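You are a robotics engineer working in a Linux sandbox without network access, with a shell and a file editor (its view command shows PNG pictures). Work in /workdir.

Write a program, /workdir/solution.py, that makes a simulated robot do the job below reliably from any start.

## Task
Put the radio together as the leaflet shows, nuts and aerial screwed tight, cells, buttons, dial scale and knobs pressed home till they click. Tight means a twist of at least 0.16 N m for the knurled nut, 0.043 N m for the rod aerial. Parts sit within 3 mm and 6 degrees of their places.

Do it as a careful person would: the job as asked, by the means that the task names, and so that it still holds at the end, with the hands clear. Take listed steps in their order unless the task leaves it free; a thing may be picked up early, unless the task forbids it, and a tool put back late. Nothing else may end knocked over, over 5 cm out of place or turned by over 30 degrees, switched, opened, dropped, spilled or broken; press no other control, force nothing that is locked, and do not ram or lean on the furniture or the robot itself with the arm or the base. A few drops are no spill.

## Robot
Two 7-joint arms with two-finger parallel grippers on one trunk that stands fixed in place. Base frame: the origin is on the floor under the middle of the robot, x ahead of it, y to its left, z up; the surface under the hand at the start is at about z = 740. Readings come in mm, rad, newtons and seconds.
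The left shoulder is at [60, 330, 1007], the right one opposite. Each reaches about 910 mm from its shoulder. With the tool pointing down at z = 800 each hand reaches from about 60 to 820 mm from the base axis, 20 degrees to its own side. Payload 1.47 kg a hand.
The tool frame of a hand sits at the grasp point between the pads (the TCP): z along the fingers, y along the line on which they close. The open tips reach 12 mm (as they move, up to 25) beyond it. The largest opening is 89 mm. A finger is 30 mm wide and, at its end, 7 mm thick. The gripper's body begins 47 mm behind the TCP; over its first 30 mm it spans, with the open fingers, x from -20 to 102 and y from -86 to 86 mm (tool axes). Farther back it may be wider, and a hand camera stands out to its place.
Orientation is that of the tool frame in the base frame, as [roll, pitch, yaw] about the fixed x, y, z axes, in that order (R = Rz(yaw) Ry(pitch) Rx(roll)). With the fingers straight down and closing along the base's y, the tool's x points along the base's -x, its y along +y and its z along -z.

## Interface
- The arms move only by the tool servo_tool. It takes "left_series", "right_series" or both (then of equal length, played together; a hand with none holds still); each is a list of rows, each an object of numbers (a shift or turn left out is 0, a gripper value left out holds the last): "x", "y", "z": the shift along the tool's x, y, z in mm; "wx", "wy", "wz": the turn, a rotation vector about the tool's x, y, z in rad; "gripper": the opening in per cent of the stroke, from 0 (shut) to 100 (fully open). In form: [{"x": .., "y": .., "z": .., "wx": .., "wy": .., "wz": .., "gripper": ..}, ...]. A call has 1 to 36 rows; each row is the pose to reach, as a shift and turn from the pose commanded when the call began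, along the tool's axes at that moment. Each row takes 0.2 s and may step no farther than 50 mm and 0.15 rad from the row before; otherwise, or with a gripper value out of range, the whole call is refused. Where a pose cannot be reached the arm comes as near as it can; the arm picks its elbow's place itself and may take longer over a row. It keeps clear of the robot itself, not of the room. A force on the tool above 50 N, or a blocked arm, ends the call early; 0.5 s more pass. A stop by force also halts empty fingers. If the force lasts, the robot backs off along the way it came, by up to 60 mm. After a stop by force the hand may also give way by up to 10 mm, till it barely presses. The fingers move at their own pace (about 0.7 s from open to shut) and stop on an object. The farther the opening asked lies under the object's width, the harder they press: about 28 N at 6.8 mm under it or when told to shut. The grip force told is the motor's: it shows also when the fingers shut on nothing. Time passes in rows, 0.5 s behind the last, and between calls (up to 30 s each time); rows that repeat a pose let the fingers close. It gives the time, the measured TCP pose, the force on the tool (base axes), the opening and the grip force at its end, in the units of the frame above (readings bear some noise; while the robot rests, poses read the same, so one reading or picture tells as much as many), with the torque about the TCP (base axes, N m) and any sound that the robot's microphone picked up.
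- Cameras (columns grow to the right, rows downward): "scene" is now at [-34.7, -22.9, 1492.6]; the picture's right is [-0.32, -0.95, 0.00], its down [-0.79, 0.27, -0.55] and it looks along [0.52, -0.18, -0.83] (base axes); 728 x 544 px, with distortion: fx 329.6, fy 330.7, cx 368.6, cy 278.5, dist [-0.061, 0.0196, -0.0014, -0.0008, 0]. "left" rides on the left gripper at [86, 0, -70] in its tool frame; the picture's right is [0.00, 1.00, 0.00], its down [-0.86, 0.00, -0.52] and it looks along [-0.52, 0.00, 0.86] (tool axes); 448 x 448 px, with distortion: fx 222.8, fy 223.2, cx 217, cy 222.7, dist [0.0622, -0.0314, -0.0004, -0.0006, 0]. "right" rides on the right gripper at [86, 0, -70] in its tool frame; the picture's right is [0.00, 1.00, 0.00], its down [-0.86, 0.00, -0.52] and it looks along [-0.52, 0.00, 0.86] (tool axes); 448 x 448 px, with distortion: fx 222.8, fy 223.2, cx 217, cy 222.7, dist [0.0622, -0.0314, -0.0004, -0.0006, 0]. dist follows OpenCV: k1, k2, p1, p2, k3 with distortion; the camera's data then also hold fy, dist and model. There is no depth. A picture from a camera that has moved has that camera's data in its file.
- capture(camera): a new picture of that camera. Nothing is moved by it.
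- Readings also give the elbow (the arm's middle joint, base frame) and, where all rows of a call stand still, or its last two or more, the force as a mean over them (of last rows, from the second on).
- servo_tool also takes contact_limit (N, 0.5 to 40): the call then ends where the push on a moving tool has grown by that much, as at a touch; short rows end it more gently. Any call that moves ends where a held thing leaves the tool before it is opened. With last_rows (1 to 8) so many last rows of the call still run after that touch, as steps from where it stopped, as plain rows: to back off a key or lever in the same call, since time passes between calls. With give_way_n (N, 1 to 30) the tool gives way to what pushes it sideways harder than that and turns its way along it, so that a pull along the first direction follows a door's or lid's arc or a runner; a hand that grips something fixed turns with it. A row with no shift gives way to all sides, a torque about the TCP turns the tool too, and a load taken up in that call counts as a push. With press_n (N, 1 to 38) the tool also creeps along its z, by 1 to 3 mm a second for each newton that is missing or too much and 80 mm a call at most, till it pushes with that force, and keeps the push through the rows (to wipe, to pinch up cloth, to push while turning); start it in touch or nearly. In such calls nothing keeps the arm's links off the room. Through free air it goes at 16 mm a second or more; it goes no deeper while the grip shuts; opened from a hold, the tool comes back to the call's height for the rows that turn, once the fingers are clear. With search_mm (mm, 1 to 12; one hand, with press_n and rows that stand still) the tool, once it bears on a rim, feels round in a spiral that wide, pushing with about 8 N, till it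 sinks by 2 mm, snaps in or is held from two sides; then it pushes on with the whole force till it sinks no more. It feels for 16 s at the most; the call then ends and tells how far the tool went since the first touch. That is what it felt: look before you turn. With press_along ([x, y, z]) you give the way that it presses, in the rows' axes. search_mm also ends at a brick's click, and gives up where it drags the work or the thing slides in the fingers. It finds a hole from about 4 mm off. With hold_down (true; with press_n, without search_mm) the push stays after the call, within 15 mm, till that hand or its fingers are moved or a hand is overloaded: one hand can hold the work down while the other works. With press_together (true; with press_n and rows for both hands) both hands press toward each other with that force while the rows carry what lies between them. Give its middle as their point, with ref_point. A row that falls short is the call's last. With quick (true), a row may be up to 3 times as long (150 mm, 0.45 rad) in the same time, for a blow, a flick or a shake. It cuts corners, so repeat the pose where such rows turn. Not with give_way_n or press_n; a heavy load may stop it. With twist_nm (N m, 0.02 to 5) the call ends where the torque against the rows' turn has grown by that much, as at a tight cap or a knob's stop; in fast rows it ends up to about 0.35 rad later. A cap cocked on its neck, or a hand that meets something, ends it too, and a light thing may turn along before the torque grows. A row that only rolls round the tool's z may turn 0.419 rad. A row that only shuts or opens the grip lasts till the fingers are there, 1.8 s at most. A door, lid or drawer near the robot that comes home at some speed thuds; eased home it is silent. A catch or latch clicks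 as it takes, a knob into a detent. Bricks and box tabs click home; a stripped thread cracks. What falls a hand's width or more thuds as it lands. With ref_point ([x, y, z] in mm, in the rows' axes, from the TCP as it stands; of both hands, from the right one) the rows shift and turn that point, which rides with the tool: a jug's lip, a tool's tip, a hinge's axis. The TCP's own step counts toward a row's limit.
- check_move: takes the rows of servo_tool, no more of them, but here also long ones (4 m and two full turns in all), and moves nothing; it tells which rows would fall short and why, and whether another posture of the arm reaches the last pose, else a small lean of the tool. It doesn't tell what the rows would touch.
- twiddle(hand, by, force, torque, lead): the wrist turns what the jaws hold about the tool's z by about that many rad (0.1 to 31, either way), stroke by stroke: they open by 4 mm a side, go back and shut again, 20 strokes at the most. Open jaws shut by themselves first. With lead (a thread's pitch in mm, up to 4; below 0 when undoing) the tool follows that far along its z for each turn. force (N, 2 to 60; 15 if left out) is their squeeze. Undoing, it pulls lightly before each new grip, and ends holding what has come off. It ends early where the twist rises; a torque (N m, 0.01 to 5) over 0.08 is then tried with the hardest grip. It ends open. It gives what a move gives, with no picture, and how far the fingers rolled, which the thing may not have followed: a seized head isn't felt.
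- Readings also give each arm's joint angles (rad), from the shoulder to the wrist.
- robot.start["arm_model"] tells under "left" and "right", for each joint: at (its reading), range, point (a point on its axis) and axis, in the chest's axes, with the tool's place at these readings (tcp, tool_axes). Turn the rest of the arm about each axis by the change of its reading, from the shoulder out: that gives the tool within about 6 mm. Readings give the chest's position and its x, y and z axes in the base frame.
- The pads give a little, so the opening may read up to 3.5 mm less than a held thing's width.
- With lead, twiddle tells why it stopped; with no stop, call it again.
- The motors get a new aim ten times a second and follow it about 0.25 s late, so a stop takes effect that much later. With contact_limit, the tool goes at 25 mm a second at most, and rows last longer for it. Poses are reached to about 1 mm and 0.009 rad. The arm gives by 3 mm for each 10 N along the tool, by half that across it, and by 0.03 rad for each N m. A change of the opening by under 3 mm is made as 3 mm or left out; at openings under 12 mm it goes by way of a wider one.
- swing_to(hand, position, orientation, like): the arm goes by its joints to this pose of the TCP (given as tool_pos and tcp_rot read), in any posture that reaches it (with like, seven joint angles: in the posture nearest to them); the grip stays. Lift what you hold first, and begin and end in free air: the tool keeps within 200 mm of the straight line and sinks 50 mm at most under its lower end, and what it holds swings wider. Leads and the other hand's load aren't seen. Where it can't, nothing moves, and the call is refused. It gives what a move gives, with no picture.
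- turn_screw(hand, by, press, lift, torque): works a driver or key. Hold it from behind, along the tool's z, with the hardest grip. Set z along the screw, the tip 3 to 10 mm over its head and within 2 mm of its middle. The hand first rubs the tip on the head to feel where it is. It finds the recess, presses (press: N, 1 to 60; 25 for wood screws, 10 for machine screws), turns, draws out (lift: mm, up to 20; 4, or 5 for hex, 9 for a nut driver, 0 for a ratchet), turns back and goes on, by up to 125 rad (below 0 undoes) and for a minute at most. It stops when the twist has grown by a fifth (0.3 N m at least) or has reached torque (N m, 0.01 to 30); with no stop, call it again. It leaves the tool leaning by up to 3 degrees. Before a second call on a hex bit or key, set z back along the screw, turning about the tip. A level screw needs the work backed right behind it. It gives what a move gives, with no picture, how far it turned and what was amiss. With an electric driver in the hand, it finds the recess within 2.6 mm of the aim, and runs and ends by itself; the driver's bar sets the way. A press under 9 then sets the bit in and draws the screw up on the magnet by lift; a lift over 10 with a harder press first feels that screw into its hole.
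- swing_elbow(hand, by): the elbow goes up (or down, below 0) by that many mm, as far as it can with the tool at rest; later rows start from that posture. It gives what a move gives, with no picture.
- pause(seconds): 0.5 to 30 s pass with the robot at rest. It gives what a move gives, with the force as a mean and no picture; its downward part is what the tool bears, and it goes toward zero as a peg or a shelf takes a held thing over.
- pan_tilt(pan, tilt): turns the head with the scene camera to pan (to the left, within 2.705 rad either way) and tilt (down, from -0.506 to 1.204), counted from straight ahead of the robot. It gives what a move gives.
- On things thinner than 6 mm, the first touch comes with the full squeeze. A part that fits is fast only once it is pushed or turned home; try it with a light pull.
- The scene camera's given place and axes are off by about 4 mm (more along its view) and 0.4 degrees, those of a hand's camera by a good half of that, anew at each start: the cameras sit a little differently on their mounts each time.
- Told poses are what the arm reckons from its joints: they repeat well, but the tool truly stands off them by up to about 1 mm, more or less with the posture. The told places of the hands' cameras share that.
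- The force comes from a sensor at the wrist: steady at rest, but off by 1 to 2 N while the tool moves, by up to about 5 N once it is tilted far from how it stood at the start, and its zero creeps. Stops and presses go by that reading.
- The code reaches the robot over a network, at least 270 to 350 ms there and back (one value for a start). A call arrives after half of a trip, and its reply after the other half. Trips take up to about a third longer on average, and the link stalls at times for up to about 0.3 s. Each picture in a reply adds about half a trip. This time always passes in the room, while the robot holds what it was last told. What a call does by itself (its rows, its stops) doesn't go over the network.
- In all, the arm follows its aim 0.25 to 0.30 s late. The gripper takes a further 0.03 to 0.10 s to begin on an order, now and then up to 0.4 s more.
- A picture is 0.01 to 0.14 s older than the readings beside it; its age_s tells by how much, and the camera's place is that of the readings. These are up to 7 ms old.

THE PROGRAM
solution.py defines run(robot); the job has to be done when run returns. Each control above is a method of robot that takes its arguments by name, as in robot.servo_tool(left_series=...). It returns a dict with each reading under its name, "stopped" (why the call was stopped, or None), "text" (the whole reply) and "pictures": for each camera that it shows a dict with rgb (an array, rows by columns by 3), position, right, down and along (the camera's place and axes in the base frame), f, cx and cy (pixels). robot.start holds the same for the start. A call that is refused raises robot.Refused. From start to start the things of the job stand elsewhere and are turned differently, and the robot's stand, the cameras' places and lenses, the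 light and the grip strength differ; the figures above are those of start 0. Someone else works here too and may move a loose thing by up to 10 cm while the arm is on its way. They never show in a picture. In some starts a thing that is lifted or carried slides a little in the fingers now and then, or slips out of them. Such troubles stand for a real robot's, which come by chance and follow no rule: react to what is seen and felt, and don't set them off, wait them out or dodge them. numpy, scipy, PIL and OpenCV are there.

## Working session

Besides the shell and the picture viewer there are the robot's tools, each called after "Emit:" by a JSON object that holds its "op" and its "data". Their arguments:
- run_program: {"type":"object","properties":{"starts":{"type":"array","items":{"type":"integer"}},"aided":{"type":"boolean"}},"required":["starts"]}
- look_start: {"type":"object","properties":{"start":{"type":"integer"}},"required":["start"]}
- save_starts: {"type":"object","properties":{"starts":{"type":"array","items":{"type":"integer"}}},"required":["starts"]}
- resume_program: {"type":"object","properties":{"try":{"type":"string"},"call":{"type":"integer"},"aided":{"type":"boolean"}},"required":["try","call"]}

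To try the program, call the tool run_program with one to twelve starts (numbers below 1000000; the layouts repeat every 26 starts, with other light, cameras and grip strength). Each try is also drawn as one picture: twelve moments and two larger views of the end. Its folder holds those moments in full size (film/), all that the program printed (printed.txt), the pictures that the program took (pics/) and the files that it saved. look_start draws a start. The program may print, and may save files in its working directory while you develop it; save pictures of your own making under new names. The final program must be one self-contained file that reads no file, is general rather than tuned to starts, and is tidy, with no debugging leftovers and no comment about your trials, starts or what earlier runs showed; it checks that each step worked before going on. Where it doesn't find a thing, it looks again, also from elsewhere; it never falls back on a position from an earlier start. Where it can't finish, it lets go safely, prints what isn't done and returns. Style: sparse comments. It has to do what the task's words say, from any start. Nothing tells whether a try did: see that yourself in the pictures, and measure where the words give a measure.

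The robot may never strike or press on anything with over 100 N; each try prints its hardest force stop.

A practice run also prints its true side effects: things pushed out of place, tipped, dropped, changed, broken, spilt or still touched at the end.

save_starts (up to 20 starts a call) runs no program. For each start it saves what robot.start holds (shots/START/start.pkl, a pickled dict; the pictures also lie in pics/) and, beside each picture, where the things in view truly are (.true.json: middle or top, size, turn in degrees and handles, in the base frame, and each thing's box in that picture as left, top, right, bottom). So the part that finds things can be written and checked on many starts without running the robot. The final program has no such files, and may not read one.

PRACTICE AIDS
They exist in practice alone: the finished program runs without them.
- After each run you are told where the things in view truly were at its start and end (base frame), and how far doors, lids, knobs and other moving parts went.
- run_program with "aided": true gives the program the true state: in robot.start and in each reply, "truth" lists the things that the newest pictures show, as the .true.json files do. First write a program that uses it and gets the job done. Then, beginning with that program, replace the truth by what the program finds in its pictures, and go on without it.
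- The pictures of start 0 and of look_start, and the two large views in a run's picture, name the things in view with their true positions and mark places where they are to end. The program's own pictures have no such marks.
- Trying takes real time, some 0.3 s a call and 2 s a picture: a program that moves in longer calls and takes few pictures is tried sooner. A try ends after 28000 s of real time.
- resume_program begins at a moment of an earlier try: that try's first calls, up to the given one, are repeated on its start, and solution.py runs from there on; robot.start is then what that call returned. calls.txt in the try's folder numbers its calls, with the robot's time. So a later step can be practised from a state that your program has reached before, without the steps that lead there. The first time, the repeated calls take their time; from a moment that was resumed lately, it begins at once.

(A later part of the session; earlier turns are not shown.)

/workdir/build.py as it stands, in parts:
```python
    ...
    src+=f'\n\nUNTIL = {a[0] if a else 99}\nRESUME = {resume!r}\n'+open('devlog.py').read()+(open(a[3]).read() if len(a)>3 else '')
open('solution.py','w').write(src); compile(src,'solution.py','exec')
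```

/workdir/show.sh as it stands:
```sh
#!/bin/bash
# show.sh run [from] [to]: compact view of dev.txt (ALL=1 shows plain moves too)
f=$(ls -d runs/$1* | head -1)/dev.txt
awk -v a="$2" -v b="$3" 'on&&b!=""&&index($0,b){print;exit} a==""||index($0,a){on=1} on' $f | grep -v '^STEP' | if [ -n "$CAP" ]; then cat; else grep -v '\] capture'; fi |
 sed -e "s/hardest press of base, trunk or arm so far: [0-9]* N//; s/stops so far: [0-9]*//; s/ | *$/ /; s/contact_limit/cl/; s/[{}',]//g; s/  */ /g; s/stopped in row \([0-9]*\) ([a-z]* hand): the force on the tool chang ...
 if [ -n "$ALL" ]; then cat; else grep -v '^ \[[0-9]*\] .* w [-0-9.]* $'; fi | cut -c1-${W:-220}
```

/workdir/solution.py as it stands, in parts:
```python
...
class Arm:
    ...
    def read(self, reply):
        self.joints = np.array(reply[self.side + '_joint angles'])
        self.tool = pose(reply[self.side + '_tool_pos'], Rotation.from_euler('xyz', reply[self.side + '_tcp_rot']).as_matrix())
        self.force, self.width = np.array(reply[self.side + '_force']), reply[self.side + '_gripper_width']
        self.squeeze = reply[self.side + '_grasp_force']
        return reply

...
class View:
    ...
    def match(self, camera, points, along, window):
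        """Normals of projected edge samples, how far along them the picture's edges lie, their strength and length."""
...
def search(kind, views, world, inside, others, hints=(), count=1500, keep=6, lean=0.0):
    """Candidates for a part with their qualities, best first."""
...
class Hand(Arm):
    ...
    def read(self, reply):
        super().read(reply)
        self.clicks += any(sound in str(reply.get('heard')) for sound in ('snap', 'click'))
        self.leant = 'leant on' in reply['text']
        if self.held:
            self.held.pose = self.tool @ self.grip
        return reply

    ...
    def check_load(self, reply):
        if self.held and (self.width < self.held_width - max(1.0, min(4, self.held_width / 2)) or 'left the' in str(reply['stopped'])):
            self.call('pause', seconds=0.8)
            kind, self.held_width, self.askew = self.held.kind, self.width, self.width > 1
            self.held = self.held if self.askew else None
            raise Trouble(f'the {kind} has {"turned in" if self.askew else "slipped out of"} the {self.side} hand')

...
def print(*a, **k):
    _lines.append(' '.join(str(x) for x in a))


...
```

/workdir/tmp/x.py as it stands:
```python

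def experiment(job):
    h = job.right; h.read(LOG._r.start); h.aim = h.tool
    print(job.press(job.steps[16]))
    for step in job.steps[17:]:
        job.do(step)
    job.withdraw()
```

View /workdir/tmp/c.png

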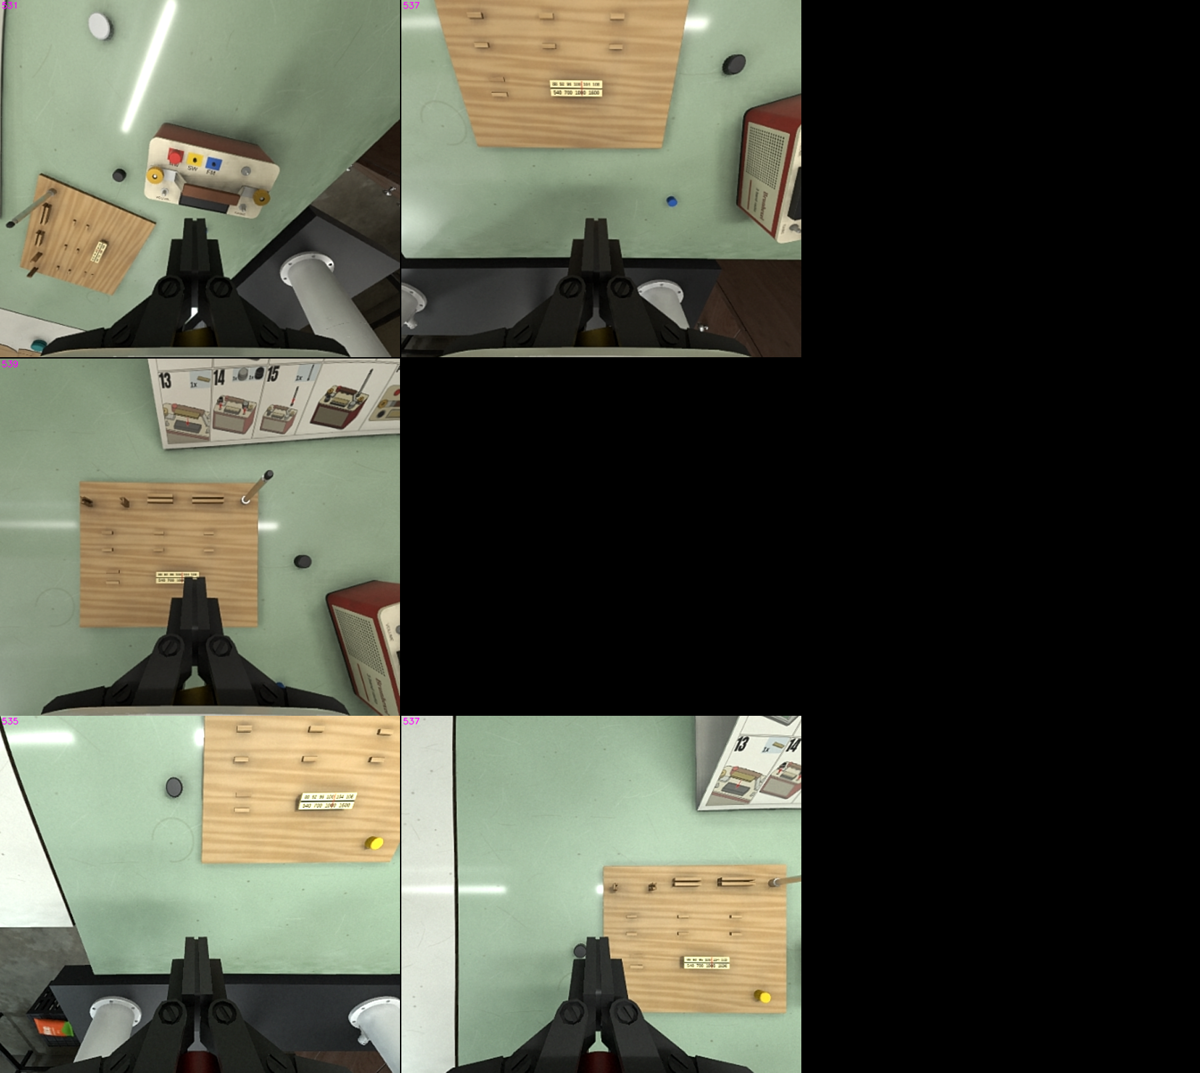

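```bash
cd /workdir && cat > slips.py <<'EOF'
import re,glob,sys
for f in sorted(glob.glob(f'runs/{sys.argv[1]}/dev.txt')):
    if 'def experiment' in open(f.replace('dev.txt','solution.py')).read() or 'DROP' in open(f).read(): tag='x'
    else: tag=' '
    L=open(f).read().split('\n')
    for i,l in enumerate(L):
        m=re.match(r'(.*): the (.*) has (slipped out of|turned in) the (\w+)',l)
        if m:
            ev=L[i-2]
            p=re.search(r'\] ([\d.]+) (\w+) \w .*?\[([-\d., ]+)\] F',ev)
            g=next((x for x in L[i::-1] if ' g0 ' in x),'')
            q=re.search(r'\] ([\d.]+) (\w+) \w .*?\[([-\d., ]+)\] F',g)
            loc=next((x for x in L[i:] if x.startswith('  locate') and 'True' in x or x.startswith('===') or 'nowhere' in x),'')
            print(f[5:-8].ljust(12),tag,m[2].ljust(13),m[3][:4],m[4][0],p and p[2],'left' if 'left the' in ev else '    ','dt',p and q and round(float(p[1])-float(q[1]),1),'from',q and [round(float(x)) for x in q[3].split(',')],'at',p and [round(float(x)) for x in p[3].split(',')],re.sub(r' +',' ',loc[9+len(m[2]):])[:75])
EOF
python3 slips.py '0[1-3]*'
```

```text
028_start14    transformer   slip r swing left dt 7.0 from [710, -152, 772] at [403, -18, 916]  True 0.44 [422.82 -14.39 750.9 ] moved [16.47 4.08 0.9 ] tilt 0.0 
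028_start15  x speaker       slip l servo left dt 1.7 from [699, -18, 783] at [700, -18, 824]  True 0.74 [716.66 -20.33 753.78] moved [11.14 -1.03 3.78] tilt 6.2 
028_start15  x speaker       turn r servo      dt 861.9 from [468, -169, 973] at [548, 95, 789] ue 0.54 [561.88 94.94 752.44] moved [10.57 -3.83 0. ] tilt 0.0 
028_start15  x speaker       turn r pause      dt 19.6 from [682, -554, 837] at [576, -573, 838]  True 0.67 [ 609.95 -566.77 784. ] moved [-8.95 -1.51 0. ] tilt 0.0 
028_start15  x amplifier     slip l servo left dt 9.8 from [647, -60, 779] at [330, -62, 792] 0.37 [ 639.18 -113.07 758.8 ] moved [-2.2 4.19 0.8 ] tilt 90.0 
028_start15  x nut           slip r servo left dt 1.6 from [619, -335, 771] at [618, -335, 812]  True 0.45 [ 627.39 -356.51 750.8 ] moved [ -1.62 -21.72 0.8 ] tilt 90.0 
028_start15  x yellow button slip r swing left dt 5.9 from [299, -207, 770] at [360, -247, 939]  True 0.41 [ 346.15 -312.57 746.3 ] moved [-15.8 -67.04 -3.7 ] tilt 0.0 
028_start22    cabinet       slip r servo left dt 2.1 from [703, -594, 836] at [702, -594, 874]  True 0.73 [ 710.9 -546.01 784.07] moved [-7.26 6.06 34.07] tilt 0.0 
028_start22    handle        slip r servo left dt 1.5 from [330, -90, 793] at [330, -89, 833]  True 0.67 [328.75 -90.86 758.35] moved [-1.16 -1.48 8.35] tilt 0.0 
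028_start23  x cell          slip r servo left dt 3.3 from [352, -65, 774] at [350, -66, 930]  True 0.72 [268.6 -89.46 752.44] moved [-81.84 -23.72 2.44] tilt 0.0 
028_start23  x rod           slip r servo left dt 3.1 from [361, -120, 769] at [360, -120, 901]  True 0.76 [ 361.65 -122.32 746.1 ] moved [ 1.68 -2.17 -3.9 ] tilt 0.0 
028_start23  x cabinet       slip r servo left dt 1.6 from [612, -531, 837] at [612, -531, 877]  True 0.87 [ 654.06 -517.85 784.05] moved [-0.08 0.22 34.05] tilt 0.0 
029_start40    transformer   slip r swing left dt 7.8 from [710, -150, 771] at [560, -66, 924]  True 0.69 [567.41 -68.33 758.9 ] moved [ 6.34 -5.73 0.9 ] tilt 0.0 
029_start40    red button    slip r swing      dt 6.3 from [356, 144, 771] at [570, -291, 930]  True 0.62 [ 574.61 -293.29 861.68] moved [ 7.38 -2.3 13.28] tilt 72.8 BARE
029_start40    dial scale    slip r swing left dt 4.6 from [534, -40, 776] at [534, -271, 935]  True 0.75 [ 568.12 -188.18 760. ] moved [ 34.36 69.78 -88.34] tilt 0.0 
029_start40    dial scale    slip r servo left dt 9.2 from [323, -156, 760] at [503, -339, 894]  True 0.4 [ 837.86 -435.54 750.75] moved [-70.06 2.41 0.75] tilt 15.8 
029_start44    red button    slip r swing left dt 5.4 from [769, -12, 770] at [760, -17, 871]  True 0.67 [805.39 -54.39 752.1 ] moved [ 48.42 -37.13 2.1 ] tilt 180.0 
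029_start44    dial scale    slip r servo left dt 7.0 from [585, -43, 775] at [561, -327, 925]  True 0.44 [ 565.35 -347.58 853.2 ] moved [ 4.27 -20.92 5.25] tilt 0.0 BARE
029_start46    cell          slip r servo left dt 2.4 from [371, -180, 774] at [371, -180, 821]  True 0.7 [ 371.08 -176.78 752.44] moved [-2.23 -0.98 2.44] tilt 0.0 
029_start46    nut           slip r servo left dt 3.8 from [376, -66, 771] at [376, -66, 929]  True 0.6 [315.35 -27.85 746.55] moved [-60.92 37.39 -3.45] tilt 180.0 
029_start47    amplifier     slip r servo left dt 34.9 from [656, -14, 827] at [453, -256, 862]  True 0.48 [ 452.71 -250.89 785.76] moved [-0.98 0.47 25.04] tilt 2.1 BARE
029_start51    panel         slip r servo left dt 3.9 from [488, -581, 776] at [489, -581, 929]  True 0.63 [ 457.21 -604.42 750. ] moved [-9.13 -6.75 0. ] tilt 0.0 
033_start27    cell          slip r swing left dt 5.6 from [588, 103, 774] at [639, -166, 955]  True 0.71 [ 608.73 -147.14 760.44] moved [-30.53 9.46 2.44] tilt 0.0 
033_start27    nut           slip r servo left dt 1.9 from [704, -119, 771] at [704, -118, 811]  True 0.72 [ 701.5 -119.96 746.55] moved [-1.82 -1.63 -3.45] tilt 0.0 
033_start27    yellow button slip r swing      dt 6.5 from [517, -10, 778] at [469, -475, 930] low button is nowhere to be seen
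033_start29    cell          slip r servo left dt 3.4 from [531, -264, 782] at [530, -265, 929] l is nowhere to be seen
033_start31    panel         slip r servo left dt 1.6 from [420, -525, 776] at [420, -525, 816]  True 0.68 [ 431.27 -550.9 750. ] moved [-0.08 -0.01 0. ] tilt 0.0 
033_start31    nut           slip r servo      dt 1.5 from [364, -73, 771] at [363, -74, 810]  True 0.51 [391.05 -98.1 748.01] moved [ 27.95 -23.88 -1.99] tilt 171.3 
033_start31    nut           slip r servo left dt 1.6 from [395, -89, 769] at [395, -90, 809]  True 0.63 [ 390.93 -103.41 749.26] moved [ 0.18 -4.95 -0.74] tilt 17.3 
033_start32    tuner         slip r servo left dt 1.7 from [656, -89, 816] at [655, -88, 857]  True 0.5 [651.8 -88.91 777.99] moved [ 0.05 -1.09 19.99] tilt 1.3 
033_start32    handle        slip r servo left dt 1.9 from [663, -340, 793] at [663, -341, 834]  True 0.73 [ 654.36 -343.46 758.35] moved [-9.03 -3.11 8.35] tilt 0.0 
033_start32    red button    slip l servo      dt 10.8 from [658, 185, 766] at [360, -150, 797]  button is nowhere to be seen
033_start34    cabinet       slip r servo      dt 1.4 from [639, -621, 836] at [639, -621, 876]  True 0.73 [ 646.25 -615.09 784. ] moved [ 15.79 -37.21 34. ] tilt 0.0 
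033_start34    dial scale    slip r swing left dt 5.3 from [534, -41, 776] at [494, -130, 950]  True 0.79 [439.4 -63.72 741.9 ] moved [-53.83 62.08 -16.1 ] tilt 180.0 
```

```bash
cd /workdir && ALL=1 W=250 ./show.sh 033_start34 "=== 16" "=== 17" | sed -n '10,62p'
```

```text
 [528] 1158.3 servo r 2 g0 [533.6 -40.9 775.5] F [-0.7 0.2 -0.5] w 68.0 
 [529] 1159.7 servo r 3 [532.8 -41.3 814.9] F [-0.7 0.3 -0.9] w 68.0 
 [530] 1161.5 servo r 4 [532.3 -41.7 930.1] F [-0.5 -0.2 -0.8] w 68.0 
 [531] 1163.6 swing r [493.9 -129.9 950.1] F [0.2 -2.4 0.6] w 0.0 heard: thud | stopped (right hand): the held thing left the tool the measured one
 [532] 1165.2 pause r seconds: 0.8 [493.3 -126.0 948.5] F [-0.6 0.1 -0.6] w 0.0 
dial scale: the dial scale has slipped out of the right hand
 [533] 1166.7 servo r 2 [493.7 -125.8 990.5] F [-0.4 0.3 -0.4] w 0.0 
 [534] 1169.0 swing r [493.2 -58.5 990.7] F [-0.6 0.0 -0.6] w 0.0 
 [535] 1170.5 servo r 3 [493.0 -58.0 917.9] F [-0.6 0.2 -0.2] w 0.0 
 locate dial scale True 0.79 [439.4 -63.72 741.9] moved [-53.83 62.08 -16.1] tilt 180.0 
 fetch dial scale 
 [537] 1173.5 servo r 1 g86 [492.8 -58.1 917.9] F [-0.6 0.1 -0.4] w 85.7 
 [538] 1176.5 swing r [350.9 -69.9 870.2] F [-0.5 0.6 -0.4] w 85.7 
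 [539] 1177.8 servo r 2 [350.5 -69.5 831.8] F [-0.5 0.2 -0.5] w 85.7 
 [541] 1179.9 servo r 3 [425.9 -65.1 806.0] F [-0.8 0.0 -0.7] w 85.7 
 locate dial scale True 0.84 [439.21 -64.06 741.9] moved [-0.2 -0.34 0.] tilt 180.0 
 [543] 1183.0 servo l 1 g86 [300.1 430.1 1060.2] F [0.3 0.0 0.3] w 85.7 
 [544] 1185.1 servo r 2 [425.4 -64.6 868.7] F [-0.7 0.1 -0.3] w 85.7 
 [545] 1187.0 swing r [499.4 -390.6 967.4] F [-0.6 0.2 -0.2] w 85.7 
 [546] 1188.9 swing r [329.4 -639.8 1059.3] F [-0.4 0.2 -0.3] w 85.7 
 [547] 1190.7 swing l [437.2 221.8 995.3] F [0.1 -0.2 0.3] w 85.7 
 [548] 1192.5 swing l [350.1 -72.1 870.0] F [-0.1 -0.2 0.2] w 85.7 
 [549] 1193.7 servo l 2 [350.9 -71.8 831.6] F [0.2 0.0 0.3] w 85.7 
 [551] 1195.7 servo l 3 [425.3 -65.6 805.6] F [0.0 0.0 0.3] w 85.7 
 locate dial scale True 0.86 [438.07 -63.82 741.9] moved [-1.14 0.24 0.] tilt 180.0 
 [553] 1197.7 servo l 1 g86 [429.7 -65.1 786.8] F [-0.1 0.1 0.5] w 86.0 
 [554] 1199.8 servo l 6 cl: 5 [429.4 -64.5 757.8] F [0.2 0.0 0.1] w 85.7 
 [555] 1201.4 servo l 2 g0 [429.9 -65.1 760.1] F [0.8 0.1 3.6] w 68.0 
 [556] 1202.8 servo l 3 [428.6 -63.9 797.6] F [0.0 0.2 0.2] w 68.0 
 [557] 1204.9 servo l 3 [428.4 -63.6 870.1] F [-0.3 0.2 0.3] w 68.0 
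 [558] 1207.1 swing l [325.4 -22.6 869.9] F [0.0 0.0 0.4] w 68.0 
 [559] 1208.5 servo l 3 [325.5 -22.4 794.3] F [-0.2 0.4 -0.2] w 68.0 
 [560] 1209.5 servo l 1 [326.2 -23.2 779.2] F [0.0 0.1 0.3] w 68.0 
 [561] 1212.0 servo l 8 cl: 2.5 [326.1 -23.2 764.0] F [-0.2 0.1 0.3] w 68.0 
 [562] 1213.4 servo l 2 g84 [326.1 -23.2 764.1] F [-0.3 0.1 0.3] w 84.0 
 [563] 1214.8 servo l 3 [326.0 -22.7 824.2] F [-0.2 0.2 0.2] w 84.0 
 [564] 1216.5 servo l 1 g36 [326.4 -22.9 824.0] F [-0.2 0.1 0.4] w 36.1 
 [565] 1217.8 servo l 2 [326.1 -22.7 870.2] F [-0.1 0.3 0.4] w 36.1 
 [566] 1220.8 swing l [261.3 -70.1 870.2] F [-0.3 0.2 0.3] w 36.1 
 [567] 1221.8 servo l 1 [260.4 -69.7 837.2] F [-0.3 0.3 0.1] w 36.1 
 [569] 1223.9 servo l 3 [326.1 -32.6 812.7] F [-0.2 -0.2 0.2] w 36.1 
 locate dial scale True 0.92 [329.38 -31.75 741.9] moved [-0.62 -1.75 0.] tilt 180.0 
 [571] 1225.8 servo l 1 g36 [329.2 -32.0 792.9] F [-0.2 0.2 0.4] w 36.1 
 [572] 1227.9 servo l 6 cl: 5 [329.4 -31.8 765.1] F [-0.1 0.0 0.8] w 36.1 
 [573] 1229.5 servo l 2 g0 [329.6 -32.0 765.9] F [-0.4 -0.1 2.9] w 17.9 
 [574] 1230.9 servo l 3 [329.2 -31.4 804.4] F [-0.1 0.2 0.2] w 17.9 
 meet 3.8457675406651797 [438.05 -19.3 957.85] [0.5 -0.86 0.09] [0.04 -0.08 -1.] [-0.5 0.86 -0.09 0.87 0.5 -0.]
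 [575] 1233.6 servo l 8 [328.5 -31.3 1080.6] F [-0.2 0.2 0.0] w 17.9 
 [576] 1236.0 swing l [333.4 -108.7 771.0] F [3.7 6.8 11.7] w 18.5 
 [577] 1238.7 swing l [437.9 -19.1 1080.1] F [0.6 1.6 -0.5] w 18.5 
 [578] 1240.4 servo l 4 [437.6 -19.8 957.5] F [0.5 1.6 -0.3] w 18.5 
 [579] 1243.4 swing r [425.0 -157.6 967.9] F [-0.2 -0.4 -1.8] w 85.7 
 [581] 1245.4 servo r 3 [477.0 -98.2 965.2] F [0.0 -0.2 -1.9] w 85.7 
```

```bash
cd /workdir && W=170 ./show.sh 033_start33 "=== 14" "=== 15" | head -70
```

```text
=== 14 yellow button at call 452
 locate yellow button True 0.63 [438.93 38.46 747.81] moved [1.32 -0.07 1.51] tilt 90.0 
 fetch yellow button 
 locate yellow button True 0.59 [439.08 37.55 747.81] moved [0.15 -0.91 0.] tilt 90.0 
 [477] 1141.3 servo l 8 cl: 2.5 [308.4 -134.9 769.1] F [-1.0 0.5 0.9] w 15.5 TOUCH 8
 locate yellow button True 0.73 [303.99 -130.32 746.3] moved [3.99 -10.32 0.] tilt 180.0 
 fetch yellow button 
 locate yellow button True 0.72 [304.27 -130.11 746.3] moved [0.27 0.21 0.] tilt 180.0 
 [503] 1188.0 servo r 8 cl: 2.5 [316.6 -110.5 768.8] F [-1.1 0.5 0.8] w 16.0 TOUCH 8
 fetch yellow button 
 locate yellow button True 0.57 [270.96 -167.66 747.81] moved [-29.04 -47.66 0.] tilt 90.0 
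 locate yellow button True 0.6 [270.86 -167.86 747.81] moved [-0.11 -0.2 0.] tilt 90.0 
 [528] 1231.8 servo l 8 cl: 2.5 [300.5 -150.7 767.6] F [-0.2 -0.1 0.4] w 15.5 TOUCH 8
 fetch yellow button 
 locate yellow button True 0.61 [299.92 -149.68 747.81] moved [-0.08 0.32 0.] tilt 90.0 
 locate yellow button True 0.67 [307.66 -109.48 747.81] moved [7.66 -19.48 1.51] tilt 90.0 
 fetch yellow button 
 locate yellow button True 0.68 [307.68 -108.94 747.81] moved [0.02 0.54 0.] tilt 90.0 
 [575] 1317.7 servo l 8 cl: 2.5 [300.2 -108.5 768.4] F [-1.9 0.6 1.4] w 15.5 TOUCH 8
 locate yellow button True 0.61 [305.84 -101.8 747.81] moved [5.84 -11.8 1.51] tilt 90.0 
 fetch yellow button 
 locate yellow button True 0.62 [305.32 -100.87 747.81] moved [-0.52 0.93 0.] tilt 90.0 
 [604] 1374.8 servo l 8 cl: 2.5 [299.7 -109.5 768.4] F [-1.9 0.7 1.5] w 15.5 TOUCH 8
yellow button: the yellow button cannot be held as its place asks
 locate yellow button True 0.6 [293.71 -102.86 747.81] moved [-6.29 -12.86 -2.19] tilt 90.0 
 fetch yellow button 
 locate yellow button True 0.69 [293.48 -102.8 747.81] moved [-0.23 0.06 0.] tilt 90.0 
 [625] swing_to REFUSED it found no way there; nothing moved
 [630] 1432.7 servo r 8 cl: 2.5 [308.6 -89.6 768.9] F [-1.3 1.0 0.2] w 15.5 TOUCH 8
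 fetch yellow button 
 locate yellow button True 0.64 [300.49 -90.18 747.81] moved [0.49 -0.18 0.] tilt 90.0 
 [651] 1473.6 servo l 8 cl: 2.5 [300.4 -150.9 766.7] F [-0.2 -0.4 0.5] w 15.5 TOUCH 8
 fetch yellow button 
 locate yellow button True 0.64 [299.91 -149.37 747.81] moved [-0.09 0.63 0.] tilt 90.0 
 [668] 1503.7 servo l 8 cl: 2.5 [300.1 -109.6 768.6] F [-2.0 0.4 1.6] w 15.5 TOUCH 8
 locate yellow button True 0.58 [300.9 -108.77 747.81] moved [0.9 -18.77 1.51] tilt 90.0 
 fetch yellow button 
 locate yellow button True 0.61 [301.76 -109.66 748.81] moved [0.85 -0.89 1.] tilt 101.3 
 [692] swing_to REFUSED it found no way there; nothing moved
 [697] 1560.7 servo r 8 cl: 2.5 [306.0 -90.0 770.7] F [-0.9 1.3 0.3] w 15.5 TOUCH 8
 [698] 1562.0 servo r 2 cl: 2.5 [305.9 -89.9 770.7] F [-1.3 1.6 0.4] w 15.5 TOUCH 2
 fetch yellow button 
 locate yellow button True 0.68 [303.34 -90.4 747.81] moved [3.34 -0.4 0.] tilt 90.0 
 locate yellow button True 0.62 [303.65 -89.43 747.81] moved [0.32 0.98 0.] tilt 90.0 
 [729] 1619.5 servo r 8 cl: 2.5 [307.1 -89.5 769.0] F [-1.0 1.2 -0.3] w 15.5 TOUCH 8
 fetch yellow button 
 locate yellow button True 0.72 [298.5 -89.59 747.81] moved [-1.5 0.41 0.] tilt 90.0 
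 locate yellow button True 0.74 [298.33 -89.67 747.81] moved [-0.17 -0.08 0.] tilt 90.0 
yellow button: the yellow button cannot be held as its place asks
 locate yellow button True 0.51 [300.21 -149.95 747.81] moved [0.21 0.05 -2.19] tilt 90.0 
 fetch yellow button 
 locate yellow button True 0.52 [300.47 -149.74 747.81] moved [0.26 0.22 0.] tilt 90.0 
 [777] 1707.5 servo r 8 cl: 2.5 [314.9 -111.1 768.9] F [-1.8 1.2 0.2] w 15.5 TOUCH 8
 locate yellow button True 0.8 [306.75 -114.66 746.3] moved [6.75 5.34 0.] tilt 0.0 
 load kept 0.56 [-0.02 -0.02 -0.02 0.06 -0.04 0.]
 radio 0.77 [-0.03 -0.27 0.04 -0.04]
 load kept 0.53 [0.02 0. 0.02 0.03 -0.04 0.]
 radio 0.76 [0.06 0.18 0.15 0.42]
 at entry 0 0 [0.29 -0.38 -0.56 -4.37 0.79 -1.31]
 down -2.1 [0.41 -0.01 -2.06 -4.37 0.79 -1.31] [-1.9 1.5 -0.1]
 [804] 1746.6 servo r 6 cl: 4 [416.8 -331.8 876.7] F [-1.4 1.6 0.2] w 0.0 TOUCH 6
 [805] 1748.1 servo r 1 cl: 4 [416.5 -331.9 876.7] F [-1.6 1.7 0.2] w 0.0 TOUCH 1
 pressing from 0.8292445660299563
 [806] 1749.6 servo r 3 press_n: 16 [415.8 -332.0 875.0] F [-2.2 1.0 16.3] w 0.0 heard: snap
 pressed 16 -0.8707554339700891 [-2.2 1. 16.3]
=== 15 blue button at call 808
```

```bash
cd /workdir && ALL=1 W=250 ./show.sh 033_start34 "[581]" "=== 17" | head -32; echo; ALL=1 W=170 ./show.sh 033_start33 "=== 14" "[604]" | grep -v "swing\|servo . [0-9] \[" 
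```

```text
 [581] 1245.4 servo r 3 [477.0 -98.2 965.2] F [0.0 -0.2 -1.9] w 85.7 
 [583] 1247.2 pause r seconds: 0.5 [476.7 -98.6 965.3] F [-0.3 -0.3 -1.8] w 85.7 
 passed 0.6537155353265546 [-1.07 0.46 -2.08 236.57 131.88 -43.26]
 [584] 1248.6 servo r 3 [469.4 -79.0 949.8] F [-0.2 -0.5 -2.1] w 85.7 
 [585] 1250.7 servo r 6 cl: 5 [455.8 -54.2 954.0] F [0.1 -0.6 -1.9] w 85.7 
 [586] 1252.3 servo r 2 g0 [456.0 -54.4 954.9] F [-0.1 -0.9 -0.7] w 68.0 
 [587] 1253.7 servo l 2 g34 [437.9 -19.4 957.5] F [0.3 1.6 -0.2] w 34.7 
 [588] 1254.9 servo l 2 [408.0 32.5 952.5] F [0.6 1.5 -0.1] w 34.7 
 [589] 1256.8 servo l 4 [408.8 32.9 1080.1] F [0.2 1.7 -0.3] w 34.7 
 [590] 1259.6 swing l [434.2 213.7 762.6] F [-4.9 1.5 8.9] w 34.4 the hardest at 65 N | stopped (left hand): the force on the tool passed its limit at 65 N (the readings are from after the stop) the measured one
dial scale: the left hand was stopped: stopped (left hand): the force on the tool passed its limit at 65 N (the readings are from after the stop) the measured one
 [591] 1261.4 servo l 4 [434.8 210.2 868.1] F [-0.3 0.4 -0.5] w 33.9 the hardest at 65 N
 [592] 1264.8 swing l [300.2 430.3 1060.0] F [-0.1 0.0 0.0] w 33.9 the hardest at 65 N
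 [593] 1265.8 servo r 1 [456.5 -54.7 963.8] F [0.1 -0.4 -2.1] w 68.0 the hardest at 65 N
 [594] 1269.0 swing r [329.6 -30.4 870.0] F [-1.0 0.3 -0.3] w 68.0 the hardest at 65 N
 [595] 1270.4 servo r 3 [329.6 -30.1 794.9] F [-0.9 0.1 -0.5] w 68.0 the hardest at 65 N
 [596] 1271.4 servo r 1 [329.5 -30.6 779.0] F [-0.7 0.0 -0.4] w 68.0 the hardest at 65 N
 [597] 1273.8 servo r 8 cl: 2.5 [329.4 -30.6 764.5] F [-0.2 0.4 -0.4] w 68.0 the hardest at 65 N
 [598] 1275.3 servo r 2 g84 [329.4 -30.6 764.6] F [-0.3 0.2 -0.3] w 84.0 the hardest at 65 N
 [599] 1276.7 servo r 3 [329.4 -30.7 823.8] F [-0.8 -0.2 -0.5] w 84.0 the hardest at 65 N
 [600] 1278.2 servo r 3 [332.6 -24.7 922.7] F [-0.8 -0.2 -0.6] w 84.0 the hardest at 65 N
 locate dial scale True 0.8 [329.59 -29.54 744.11] moved [-0.41 0.46 -5.89] tilt 7.7 
 [602] 1280.2 servo r 1 g86 [333.1 -24.6 923.0] F [-0.7 0.2 -0.6] w 84.0 the hardest at 65 N
 [603] 1281.8 servo r 4 [290.4 -91.5 843.7] F [-0.8 0.1 -0.7] w 84.0 the hardest at 65 N
 [605] 1283.8 servo r 3 [327.3 -30.3 808.8] F [-0.5 0.1 -0.1] w 84.0 the hardest at 65 N
 locate dial scale True 0.78 [329.86 -29.63 741.9] moved [0.27 -0.09 -2.21] tilt 0.0 
 [607] 1285.8 servo r 2 g86 [329.9 -29.4 786.7] F [-0.6 0.2 0.0] w 84.0 the hardest at 65 N
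 [608] 1287.8 servo r 6 cl: 5 [329.8 -29.7 758.1] F [-0.5 0.2 -0.4] w 84.0 the hardest at 65 N
 [609] 1289.5 servo r 2 g0 [329.6 -29.6 759.0] F [-1.6 -0.4 2.3] w 68.0 the hardest at 65 N
 [610] 1290.9 servo r 3 [329.6 -29.6 798.1] F [-0.9 0.5 -0.2] w 68.0 the hardest at 65 N
 [611] 1292.7 servo r 4 [329.2 -30.2 929.9] F [-0.9 0.4 -0.8] w 68.0 the hardest at 65 N
 [612] 1296.7 swing r [382.0 -254.1 929.7] F [-0.7 0.4 -0.7] w 68.0 the hardest at 65 N

=== 14 yellow button at call 452
 [453] 1097.9 servo r 1 g34 [416.2 -357.8 899.1] F [-1.0 0.6 -0.4] w 34.0 
 locate yellow button True 0.63 [438.93 38.46 747.81] moved [1.32 -0.07 1.51] tilt 90.0 
 fetch yellow button 
 [460] 1108.3 servo l 1 g34 [300.0 430.0 1060.5] F [0.2 0.0 -0.2] w 33.6 
 locate yellow button True 0.59 [439.08 37.55 747.81] moved [0.15 -0.91 0.] tilt 90.0 
 [469] 1124.3 servo l 1 g34 [448.5 36.9 797.5] F [-0.7 0.9 0.3] w 33.6 
 [470] 1126.4 servo l 6 cl: 5 [448.8 37.0 768.8] F [-1.0 1.0 0.4] w 33.6 
 [471] 1128.2 servo l 2 g0 [448.8 37.0 768.9] F [-0.9 0.9 0.4] w 15.5 
 [477] 1141.3 servo l 8 cl: 2.5 [308.4 -134.9 769.1] F [-1.0 0.5 0.9] w 15.5 TOUCH 8
 [478] 1142.9 servo l 2 g32 [308.4 -134.9 769.1] F [-0.9 0.2 0.5] w 31.9 
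 locate yellow button True 0.73 [303.99 -130.32 746.3] moved [3.99 -10.32 0.] tilt 180.0 
 fetch yellow button 
 locate yellow button True 0.72 [304.27 -130.11 746.3] moved [0.27 0.21 0.] tilt 180.0 
 [495] 1170.8 servo r 1 g34 [313.7 -131.0 797.4] F [-0.3 0.9 -0.5] w 34.0 
 [496] 1173.0 servo r 6 cl: 5 [313.8 -130.9 769.2] F [-0.4 0.8 -0.5] w 34.0 
 [497] 1174.7 servo r 2 g0 [313.7 -131.0 769.3] F [-0.5 0.9 -0.3] w 16.0 
 [503] 1188.0 servo r 8 cl: 2.5 [316.6 -110.5 768.8] F [-1.1 0.5 0.8] w 16.0 TOUCH 8
 [504] 1189.5 servo r 2 g32 [316.6 -110.5 768.8] F [-1.1 0.7 0.3] w 31.9 
 fetch yellow button 
 [506] 1192.2 servo l 1 g34 [299.5 430.1 1059.8] F [-0.1 -0.2 0.2] w 34.9 
 locate yellow button True 0.57 [270.96 -167.66 747.81] moved [-29.04 -47.66 0.] tilt 90.0 
 locate yellow button True 0.6 [270.86 -167.86 747.81] moved [-0.11 -0.2 0.] tilt 90.0 
 [520] 1216.5 servo l 1 g34 [270.6 -168.4 795.8] F [0.1 -0.2 0.2] w 34.9 
 [521] 1218.7 servo l 6 cl: 5 [270.4 -168.7 767.4] F [-0.1 -0.1 0.2] w 34.9 
 [522] 1220.4 servo l 2 g0 [270.4 -168.6 767.5] F [-0.2 0.0 -0.1] w 15.5 
 [528] 1231.8 servo l 8 cl: 2.5 [300.5 -150.7 767.6] F [-0.2 -0.1 0.4] w 15.5 TOUCH 8
 [529] 1233.4 servo l 2 g32 [300.5 -150.7 767.6] F [-0.3 -0.1 0.2] w 31.5 
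 fetch yellow button 
 [531] 1236.6 servo l 1 g34 [300.4 -150.9 802.4] F [-0.2 0.0 -0.1] w 34.9 
 locate yellow button True 0.61 [299.92 -149.68 747.81] moved [-0.08 0.32 0.] tilt 90.0 
 [537] 1244.7 servo l 1 g34 [303.1 -154.6 799.0] F [-1.3 0.3 0.3] w 34.9 
 [538] 1246.8 servo l 6 cl: 5 [303.0 -154.8 770.4] F [-1.3 0.2 0.5] w 34.9 
 [539] 1248.3 servo l 2 g0 [303.0 -154.8 770.5] F [-1.2 0.5 0.4] w 15.5 
 [545] 1261.4 servo l 8 cl: 2.5 [299.7 -109.5 768.5] F [-1.9 0.7 2.5] w 15.5 
 [546] 1263.0 servo l 2 g32 [300.1 -109.6 768.2] F [-0.4 0.6 3.5] w 31.9 
 [548] 1266.8 servo r 1 g34 [329.8 -640.2 1059.9] F [-0.6 1.2 -0.3] w 35.3 
 locate yellow button True 0.67 [307.66 -109.48 747.81] moved [7.66 -19.48 1.51] tilt 90.0 
 fetch yellow button 
 [558] 1283.5 servo l 1 g34 [300.0 429.8 1060.0] F [0.1 -0.1 -0.1] w 34.9 
 locate yellow button True 0.68 [307.68 -108.94 747.81] moved [0.02 0.54 0.] tilt 90.0 
 [567] 1300.1 servo l 1 g34 [306.6 -114.0 797.7] F [-1.1 0.0 0.3] w 34.9 
 [568] 1302.2 servo l 6 cl: 5 [307.4 -114.0 769.8] F [-1.2 0.1 0.4] w 34.9 
 [569] 1303.9 servo l 2 g0 [307.4 -114.0 770.0] F [-1.2 -0.1 0.5] w 15.5 
 [575] 1317.7 servo l 8 cl: 2.5 [300.2 -108.5 768.4] F [-1.9 0.6 1.4] w 15.5 TOUCH 8
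 [576] 1319.2 servo l 2 g32 [300.2 -108.5 768.4] F [-2.0 0.5 0.9] w 31.9 
 locate yellow button True 0.61 [305.84 -101.8 747.81] moved [5.84 -11.8 1.51] tilt 90.0 
 fetch yellow button 
 [587] 1340.1 servo l 1 g34 [300.3 429.7 1060.0] F [-0.1 -0.5 0.0] w 34.9 
 locate yellow button True 0.62 [305.32 -100.87 747.81] moved [-0.52 0.93 0.] tilt 90.0 
 [596] 1357.5 servo l 1 g34 [307.5 -105.3 798.9] F [-1.0 -0.1 0.4] w 34.9 
 [597] 1359.7 servo l 6 cl: 5 [307.6 -105.2 770.9] F [-1.3 -0.1 0.5] w 34.9 
 [598] 1361.1 servo l 2 g0 [307.7 -104.9 770.8] F [-1.3 -0.1 0.5] w 15.5 
 [604] 1374.8 servo l 8 cl: 2.5 [299.7 -109.5 768.4] F [-1.9 0.7 1.5] w 15.5 TOUCH 8
```

```bash
cd /workdir && cat src/30_parts.py
```

```text
# ---------------------------------------------------------------- the kit
# A part's frame has x along its length, y toward the radio's back and z up as it rests on the table.

TABLE, TABLE_SIZE = 740.0, np.array([803, 1287])
SIDES = (-1, 1)
CELL_XS, STUD_XS, STEM_XS = (-53, 0, 53), (-75, 75), (-54, -28, -2)
DIAL_REST = slab(44, 14, 8, 16, (14, -36))


def moved(T, solids):
    return [(apply(T, points), material) for points, material in solids]


def frame(x, y, wall, z0, z1, at):
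    return [slab(wall, y, z0, z1, (at[0] + s * (x - wall) / 2, at[1])) for s in SIDES] + \
           [slab(x - 2 * wall, wall, z0, z1, (at[0], at[1] + s * (y - wall) / 2)) for s in SIDES]


def chassis_solids():
    grey = [np.r_[extrude(outline(169, 83, 6), 6, 9.5), extrude(outline(166, 80, 4.5), 9.5, 11)], *frame(28, 17, 1.6, 11, 15, (-42, 1))]
    marks = []
    for s in SIDES:
        grey += [slab(2.3, 16, 11, 36.5, (s * 79.5, 25)), slab(2.2, 16, 11, 51.6, (s * 26.5, 25))]
        grey += [slab(2.2, 2.6, 51.6, 63.5, (s * 26.5, 25 + t * 6.7)) for t in SIDES]
        for x, y, reach, depth, slot, top in ((-38, -34, 32, 9.7, 3.3, 42), (40, -28, 31, 8.3, 2.1, 37.5), (38, -3, 25, 8.3, 2.1, 37.5)):
            grey += [slab(6, (depth - slot) / 2, 11, top, (x + s * (reach - 3), y + t * (depth + slot) / 4)) for t in SIDES]
            grey.append(slab(2.5, slot, 11, top, (x + s * (reach - 1.25), y)))
    for x in CELL_XS:
        grey += [slab(6.7, 1.8, 11, 23.5, (x + s * 17.5, 25 + t * 14.2)) for s in SIDES for t in SIDES]
        marks += frame(34.4, 13.8, 1.9, 11, 11.15, (x - 0.8, 24.9))
    return [(extrude(outline(178, 92, 10), 0, 6), 'grey'), *((solid, 'grey') for solid in grey), *((mark, 'plain') for mark in marks),
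            *((lathe((2.9, 11), (2.9, 111.5), (1.9, 113), at=(x, 0), sides=16), 'steel') for x in STUD_XS)]


def cabinet_solids():
    outer, inner = outline(178, 92, 10), outline(170.6, 84.6, 6.3)
    return [*((extrude(np.array([outer[k - 1], outer[k], inner[k], inner[k - 1]]), 0, 88), 'maroon') for k in range(len(outer))),
            (box(-76, 76, -46.3, -46, 7.5, 80.5), 'olive')]


def panel_solids():
    solids = [(extrude(outline(178, 92, 10), 5.2, 9.2), 'cream'), (slab(160, 74, 0, 5.2), 'rough'), (slab(73.3, 23.3, 9.2, 20, (0, -28)), 'dark'),
              (disc(6.6, 9.2, 10, (44, 29)), 'steel'), (lathe((2, 9.2), (2, 17.5), (1, 19), at=(44, 29), sides=16), 'steel')]
    for x, colour in zip(STEM_XS, ('red', 'yellow', 'blue')):
        solids += [(slab(20, 16, 9.2, 9.35, (x, 29)), colour), (lathe((2.2, 9.2), (2.2, 15), (1.2, 16.5), at=(x, 29), sides=16), 'dark')]
    for s in SIDES:
        solids += [(disc(3.2, 9.2, 9.35, (s * 75, 0), 16), 'plain'), (disc(5.6, 9.2, 9.8, (s * 60, -28)), 'steel'),
                   (lathe((3, 9.2), (3, 18.5), (2, 20), at=(s * 60, -28), sides=16), 'steel')]
    return solids


def handle_solids():
    solids = [(slab(73.3, 15.8, 31.7, 36.7), 'brown')]
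    for s in SIDES:
        solids += [(slab(38, 16.2, 0, 4, (s * 67, 0)), 'steel'), (disc(3.25, 4, 4.15, (s * 75, 0), 16), 'plain'),
                   (np.array([(s * x, y, z) for x, z in ((48, 0), (50, 4), (35.2, 32), (32.7, 32)) for y in (-8.1, 8.1)]), 'steel')]
    return solids


def board_solids(width, height, colour):
    return [(slab(width, 1.6, 0, height), colour), (box(7 - width / 2, width / 2 - 7, -9.5, -0.8, 20, height - 20), 'rough')]


def tray_solids():
    rough = [slab(18, 4, 8, 13, (x, y)) for x in (-102, -19, 64) for y in (8, 35.5)] + [slab(22, 3, 8, 11, (-93, y)) for y in (-27, -47)]
    rough += [slab(8, 11, 8, 40, (x, 85)) for x in (-130, -72)] + [slab(48, 10, 8, 22, (-14, 87)), slab(60, 10, 8, 22, (62, 87))]
    return [(slab(289, 235, 0.5, 8), 'wood'), *((solid, 'rough') for solid in (DIAL_REST, disc(2.5, 8, 16, (122, 88), 8), *rough))]


def button_solids(colour):
    return [(lathe((7.85, 0), (7.85, 12), (7.3, 12.6)), colour)]


LYING = turn(Y, 90)
SOLIDS = {
    'chassis': chassis_solids(), 'cabinet': cabinet_solids(), 'panel': panel_solids(), 'handle': handle_solids(), 'tray': tray_solids(),
    'leaflet': [*moved(turn(X, -29), [(box(-210, 210, 0, 1.5, 1, 300), 'paper')]),
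                (np.array([(s * 207, y, z) for s in SIDES for y, z in ((4, 0), (194, 0), (147, 258))]), 'rough')],
    'transformer': [(slab(23.8, 12.6, 0, 21.8), 'iron'), (slab(13.6, 13.1, 5.8, 16), 'yellow')],
    'speaker': [(disc(12.95, 12.6, 20.35), 'dark'), (slab(57.8, 57.8, 0, 2.65), 'steel'), (lathe((21.9, 2.65), (12.8, 12.6)), 'steel'), (disc(26.7, -0.15, 0), 'dark')],
    'amplifier': board_solids(44, 70, 'amber'), 'tuner': board_solids(56, 60, 'green'),
    'cell': moved(LYING, [(disc(12.35, -24.7, 9.7), 'navy'), (disc(12.5, 9.7, 22.7), 'red'), (disc(3.6, 22.7, 24.7, sides=16), 'steel')]),
    'rod': moved(LYING, [(disc(6.15, -23.35, 23.35, sides=24), 'copper'), (disc(5, -50, 50, sides=24), 'dark')]),
    'nut': [(disc(6.55, 0, 4.1, sides=24), 'brass'), (disc(10.85, 4.1, 12.9), 'brass'), *((disc(3, z, z + 0.1, sides=16), 'plain') for z in (-0.1, 12.9))],
    'red button': button_solids('red'), 'yellow button': button_solids('yellow'), 'blue button': button_solids('blue'),
    'dial scale': [(slab(68, 18.1, 0, 3.5), 'ivory'), (slab(68, 1.7, 3.5, 3.65), 'plain'), (box(6.5, 8, -8.9, 8.9, 3.5, 3.8), 'red')],
    'volume knob': [(lathe((10.72, 0), (10.72, 14), (9.35, 15.9)), 'dark')],
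    'tuning knob': [(lathe((13.72, 0), (13.72, 14.1), (12.2, 16)), 'light')],
    'aerial': [(lathe((4.2, 101.4), (4.2, 106.6), (3.2, 108.6), sides=16), 'dark'),
               *((disc(r, z0, z1, sides=16), 'chrome') for r, z0, z1 in ((6.7, 0, 10.2), (4.5, 10.2, 95.3), (3.1, 95.3, 101.4)))]}
SOLIDS['radio'] = [(slab(178, 92, 0, 112), 'rough'), (slab(156, 16, 112, 135), 'rough')]
SOLIDS['case'] = [*moved(pose(6 * Z), SOLIDS['cabinet']), SOLIDS['chassis'][0], *SOLIDS['chassis'][-2:]]

# What is left out of searches, and what is taken for background, where that is not simply the thing's shape.
COVERS = {'tray': SOLIDS['tray'][-4:],
          'leaflet': [(apply(turn(X, lean), box(x, x + 43, 0, 1, z, z + 39)), 'paper')
                      for lean, length in ((-29, 300), (-89, 200)) for x in range(-215, 215, 43) for z in range(-2, length, 39)]}
GROUNDS = {'tray': [SOLIDS['tray'][0], (DIAL_REST, 'dark')]}
HOMES = {'amplifier': pose((-14, 87, 8)), 'tuner': pose((62, 87, 8)), 'aerial': pose((122, 88, 8)), 'dial scale': pose((14, -36, 16))}
BOARDS = ('amplifier', 'tuner')
FLAT = ('chassis', 'tray', 'leaflet')
CAPS = ('red button', 'yellow button', 'blue button', 'volume knob', 'tuning knob')
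ROUND, ROLLERS, TWO_WAY = (*CAPS, 'nut', 'aerial'), ('cell', 'rod'), ('chassis', 'cabinet', 'dial scale')
HEADINGS = dict.fromkeys(('tray', 'leaflet', *BOARDS), (-135, -45))
DECKS = {'tray': 8, 'chassis': 11, 'panel': 9.2}
ALOFT = TABLE + 10  # ground above this is the radio
# A patch that is red, unlike its twin half a turn away: its points, the way it faces and the redness that parts the two.
TELLS = {'cabinet': (np.array([(x, 46, z) for x in range(-63, 64, 14) for z in range(20, 71, 10)]), Y, 0.26),
         'dial scale': (np.array([(7.25, y, 3.8) for y in np.linspace(-7, 7, 60)]), Z, 0.38)}
# Components on a board's front that tell which way round it is: x, z and colour.
COMPONENTS = {'amplifier': ((0, 35, 'navy'), (-11, 46, 'navy'), (11, 24, 'copper')),
              'tuner': ((5.5, 35.5, 'navy'), (-5.5, 35.5, 'copper'), (-16.5, 24.5, 'copper'), (16.5, 35.5, 'dark'))}
# The ways in which a part can lie on the table, each as its direction that then points up.
UPS = {'transformer': (Z, X, -X, Y, -Y), 'speaker': (Z, -Z, np.array([0, 0.74, -0.67])), 'amplifier': (Y, -Y), 'tuner': (Y, -Y),
       'cell': (Z, X), 'rod': (Z,), 'cabinet': (Z, Y, -Y), 'panel': (Z,), 'handle': (Z, Y, -Y, -Z), 'dial scale': (Z, -Z), 'aerial': (X, -X),
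       **dict.fromkeys((*CAPS, 'nut'), (Z, X, -X, -Z))}


@functools.lru_cache(None)
def shape_of(kind):
    size = np.ptp(np.concatenate([points for points, _ in SOLIDS[kind]]), axis=0).max()
    return Shape(SOLIDS[kind], max(1.2, size / 60))


def fingertip(opening):
    """How far the fingers reach beyond the tool's point."""
    return np.sqrt(55 ** 2 - (opening / 2 - 9) ** 2) - 30.04


@functools.lru_cache(None)
def fingers(opening):
    pad, tip, knuckle = opening / 2, fingertip(opening), 58 + 0.32 * opening
    profiles = ((15.2, ((pad, tip), (pad + 7, tip), (pad + 7, tip - 12), (pad, tip - 12))),
                (15.6, ((pad, tip - 11), (pad + 12, tip - 11), (pad + 14, tip - 44), (pad, tip - 44))),
                (12, ((pad, tip - 42), (pad + 14, tip - 42), (pad + 28, tip - 48), (knuckle, tip - 59), (knuckle, -77), (20, -77), (min(pad, 20), -47))))
    return Shape([(np.array([(x, s * y, z) for y, z in profile for x in (-half, half)]), 'rough') for s in SIDES for half, profile in profiles], 3.0)


WRIST = Shape([(solid, 'rough') for solid in (
    np.r_[box(-20, 29, -52, 52, -47, -77), box(-21, 38, -53, 53, -77, -100)], slab(76, 106, -145, -90), disc(45, -260, -145, sides=16), box(-58, -33, -18, 18, -120, -80),
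    np.array([(x, y, z) for x, z in ((102, -77), (84, -62), (72, -72), (38, -115), (38, -128), (92, -90)) for y in (-20, 20)]))], 7.0)
```

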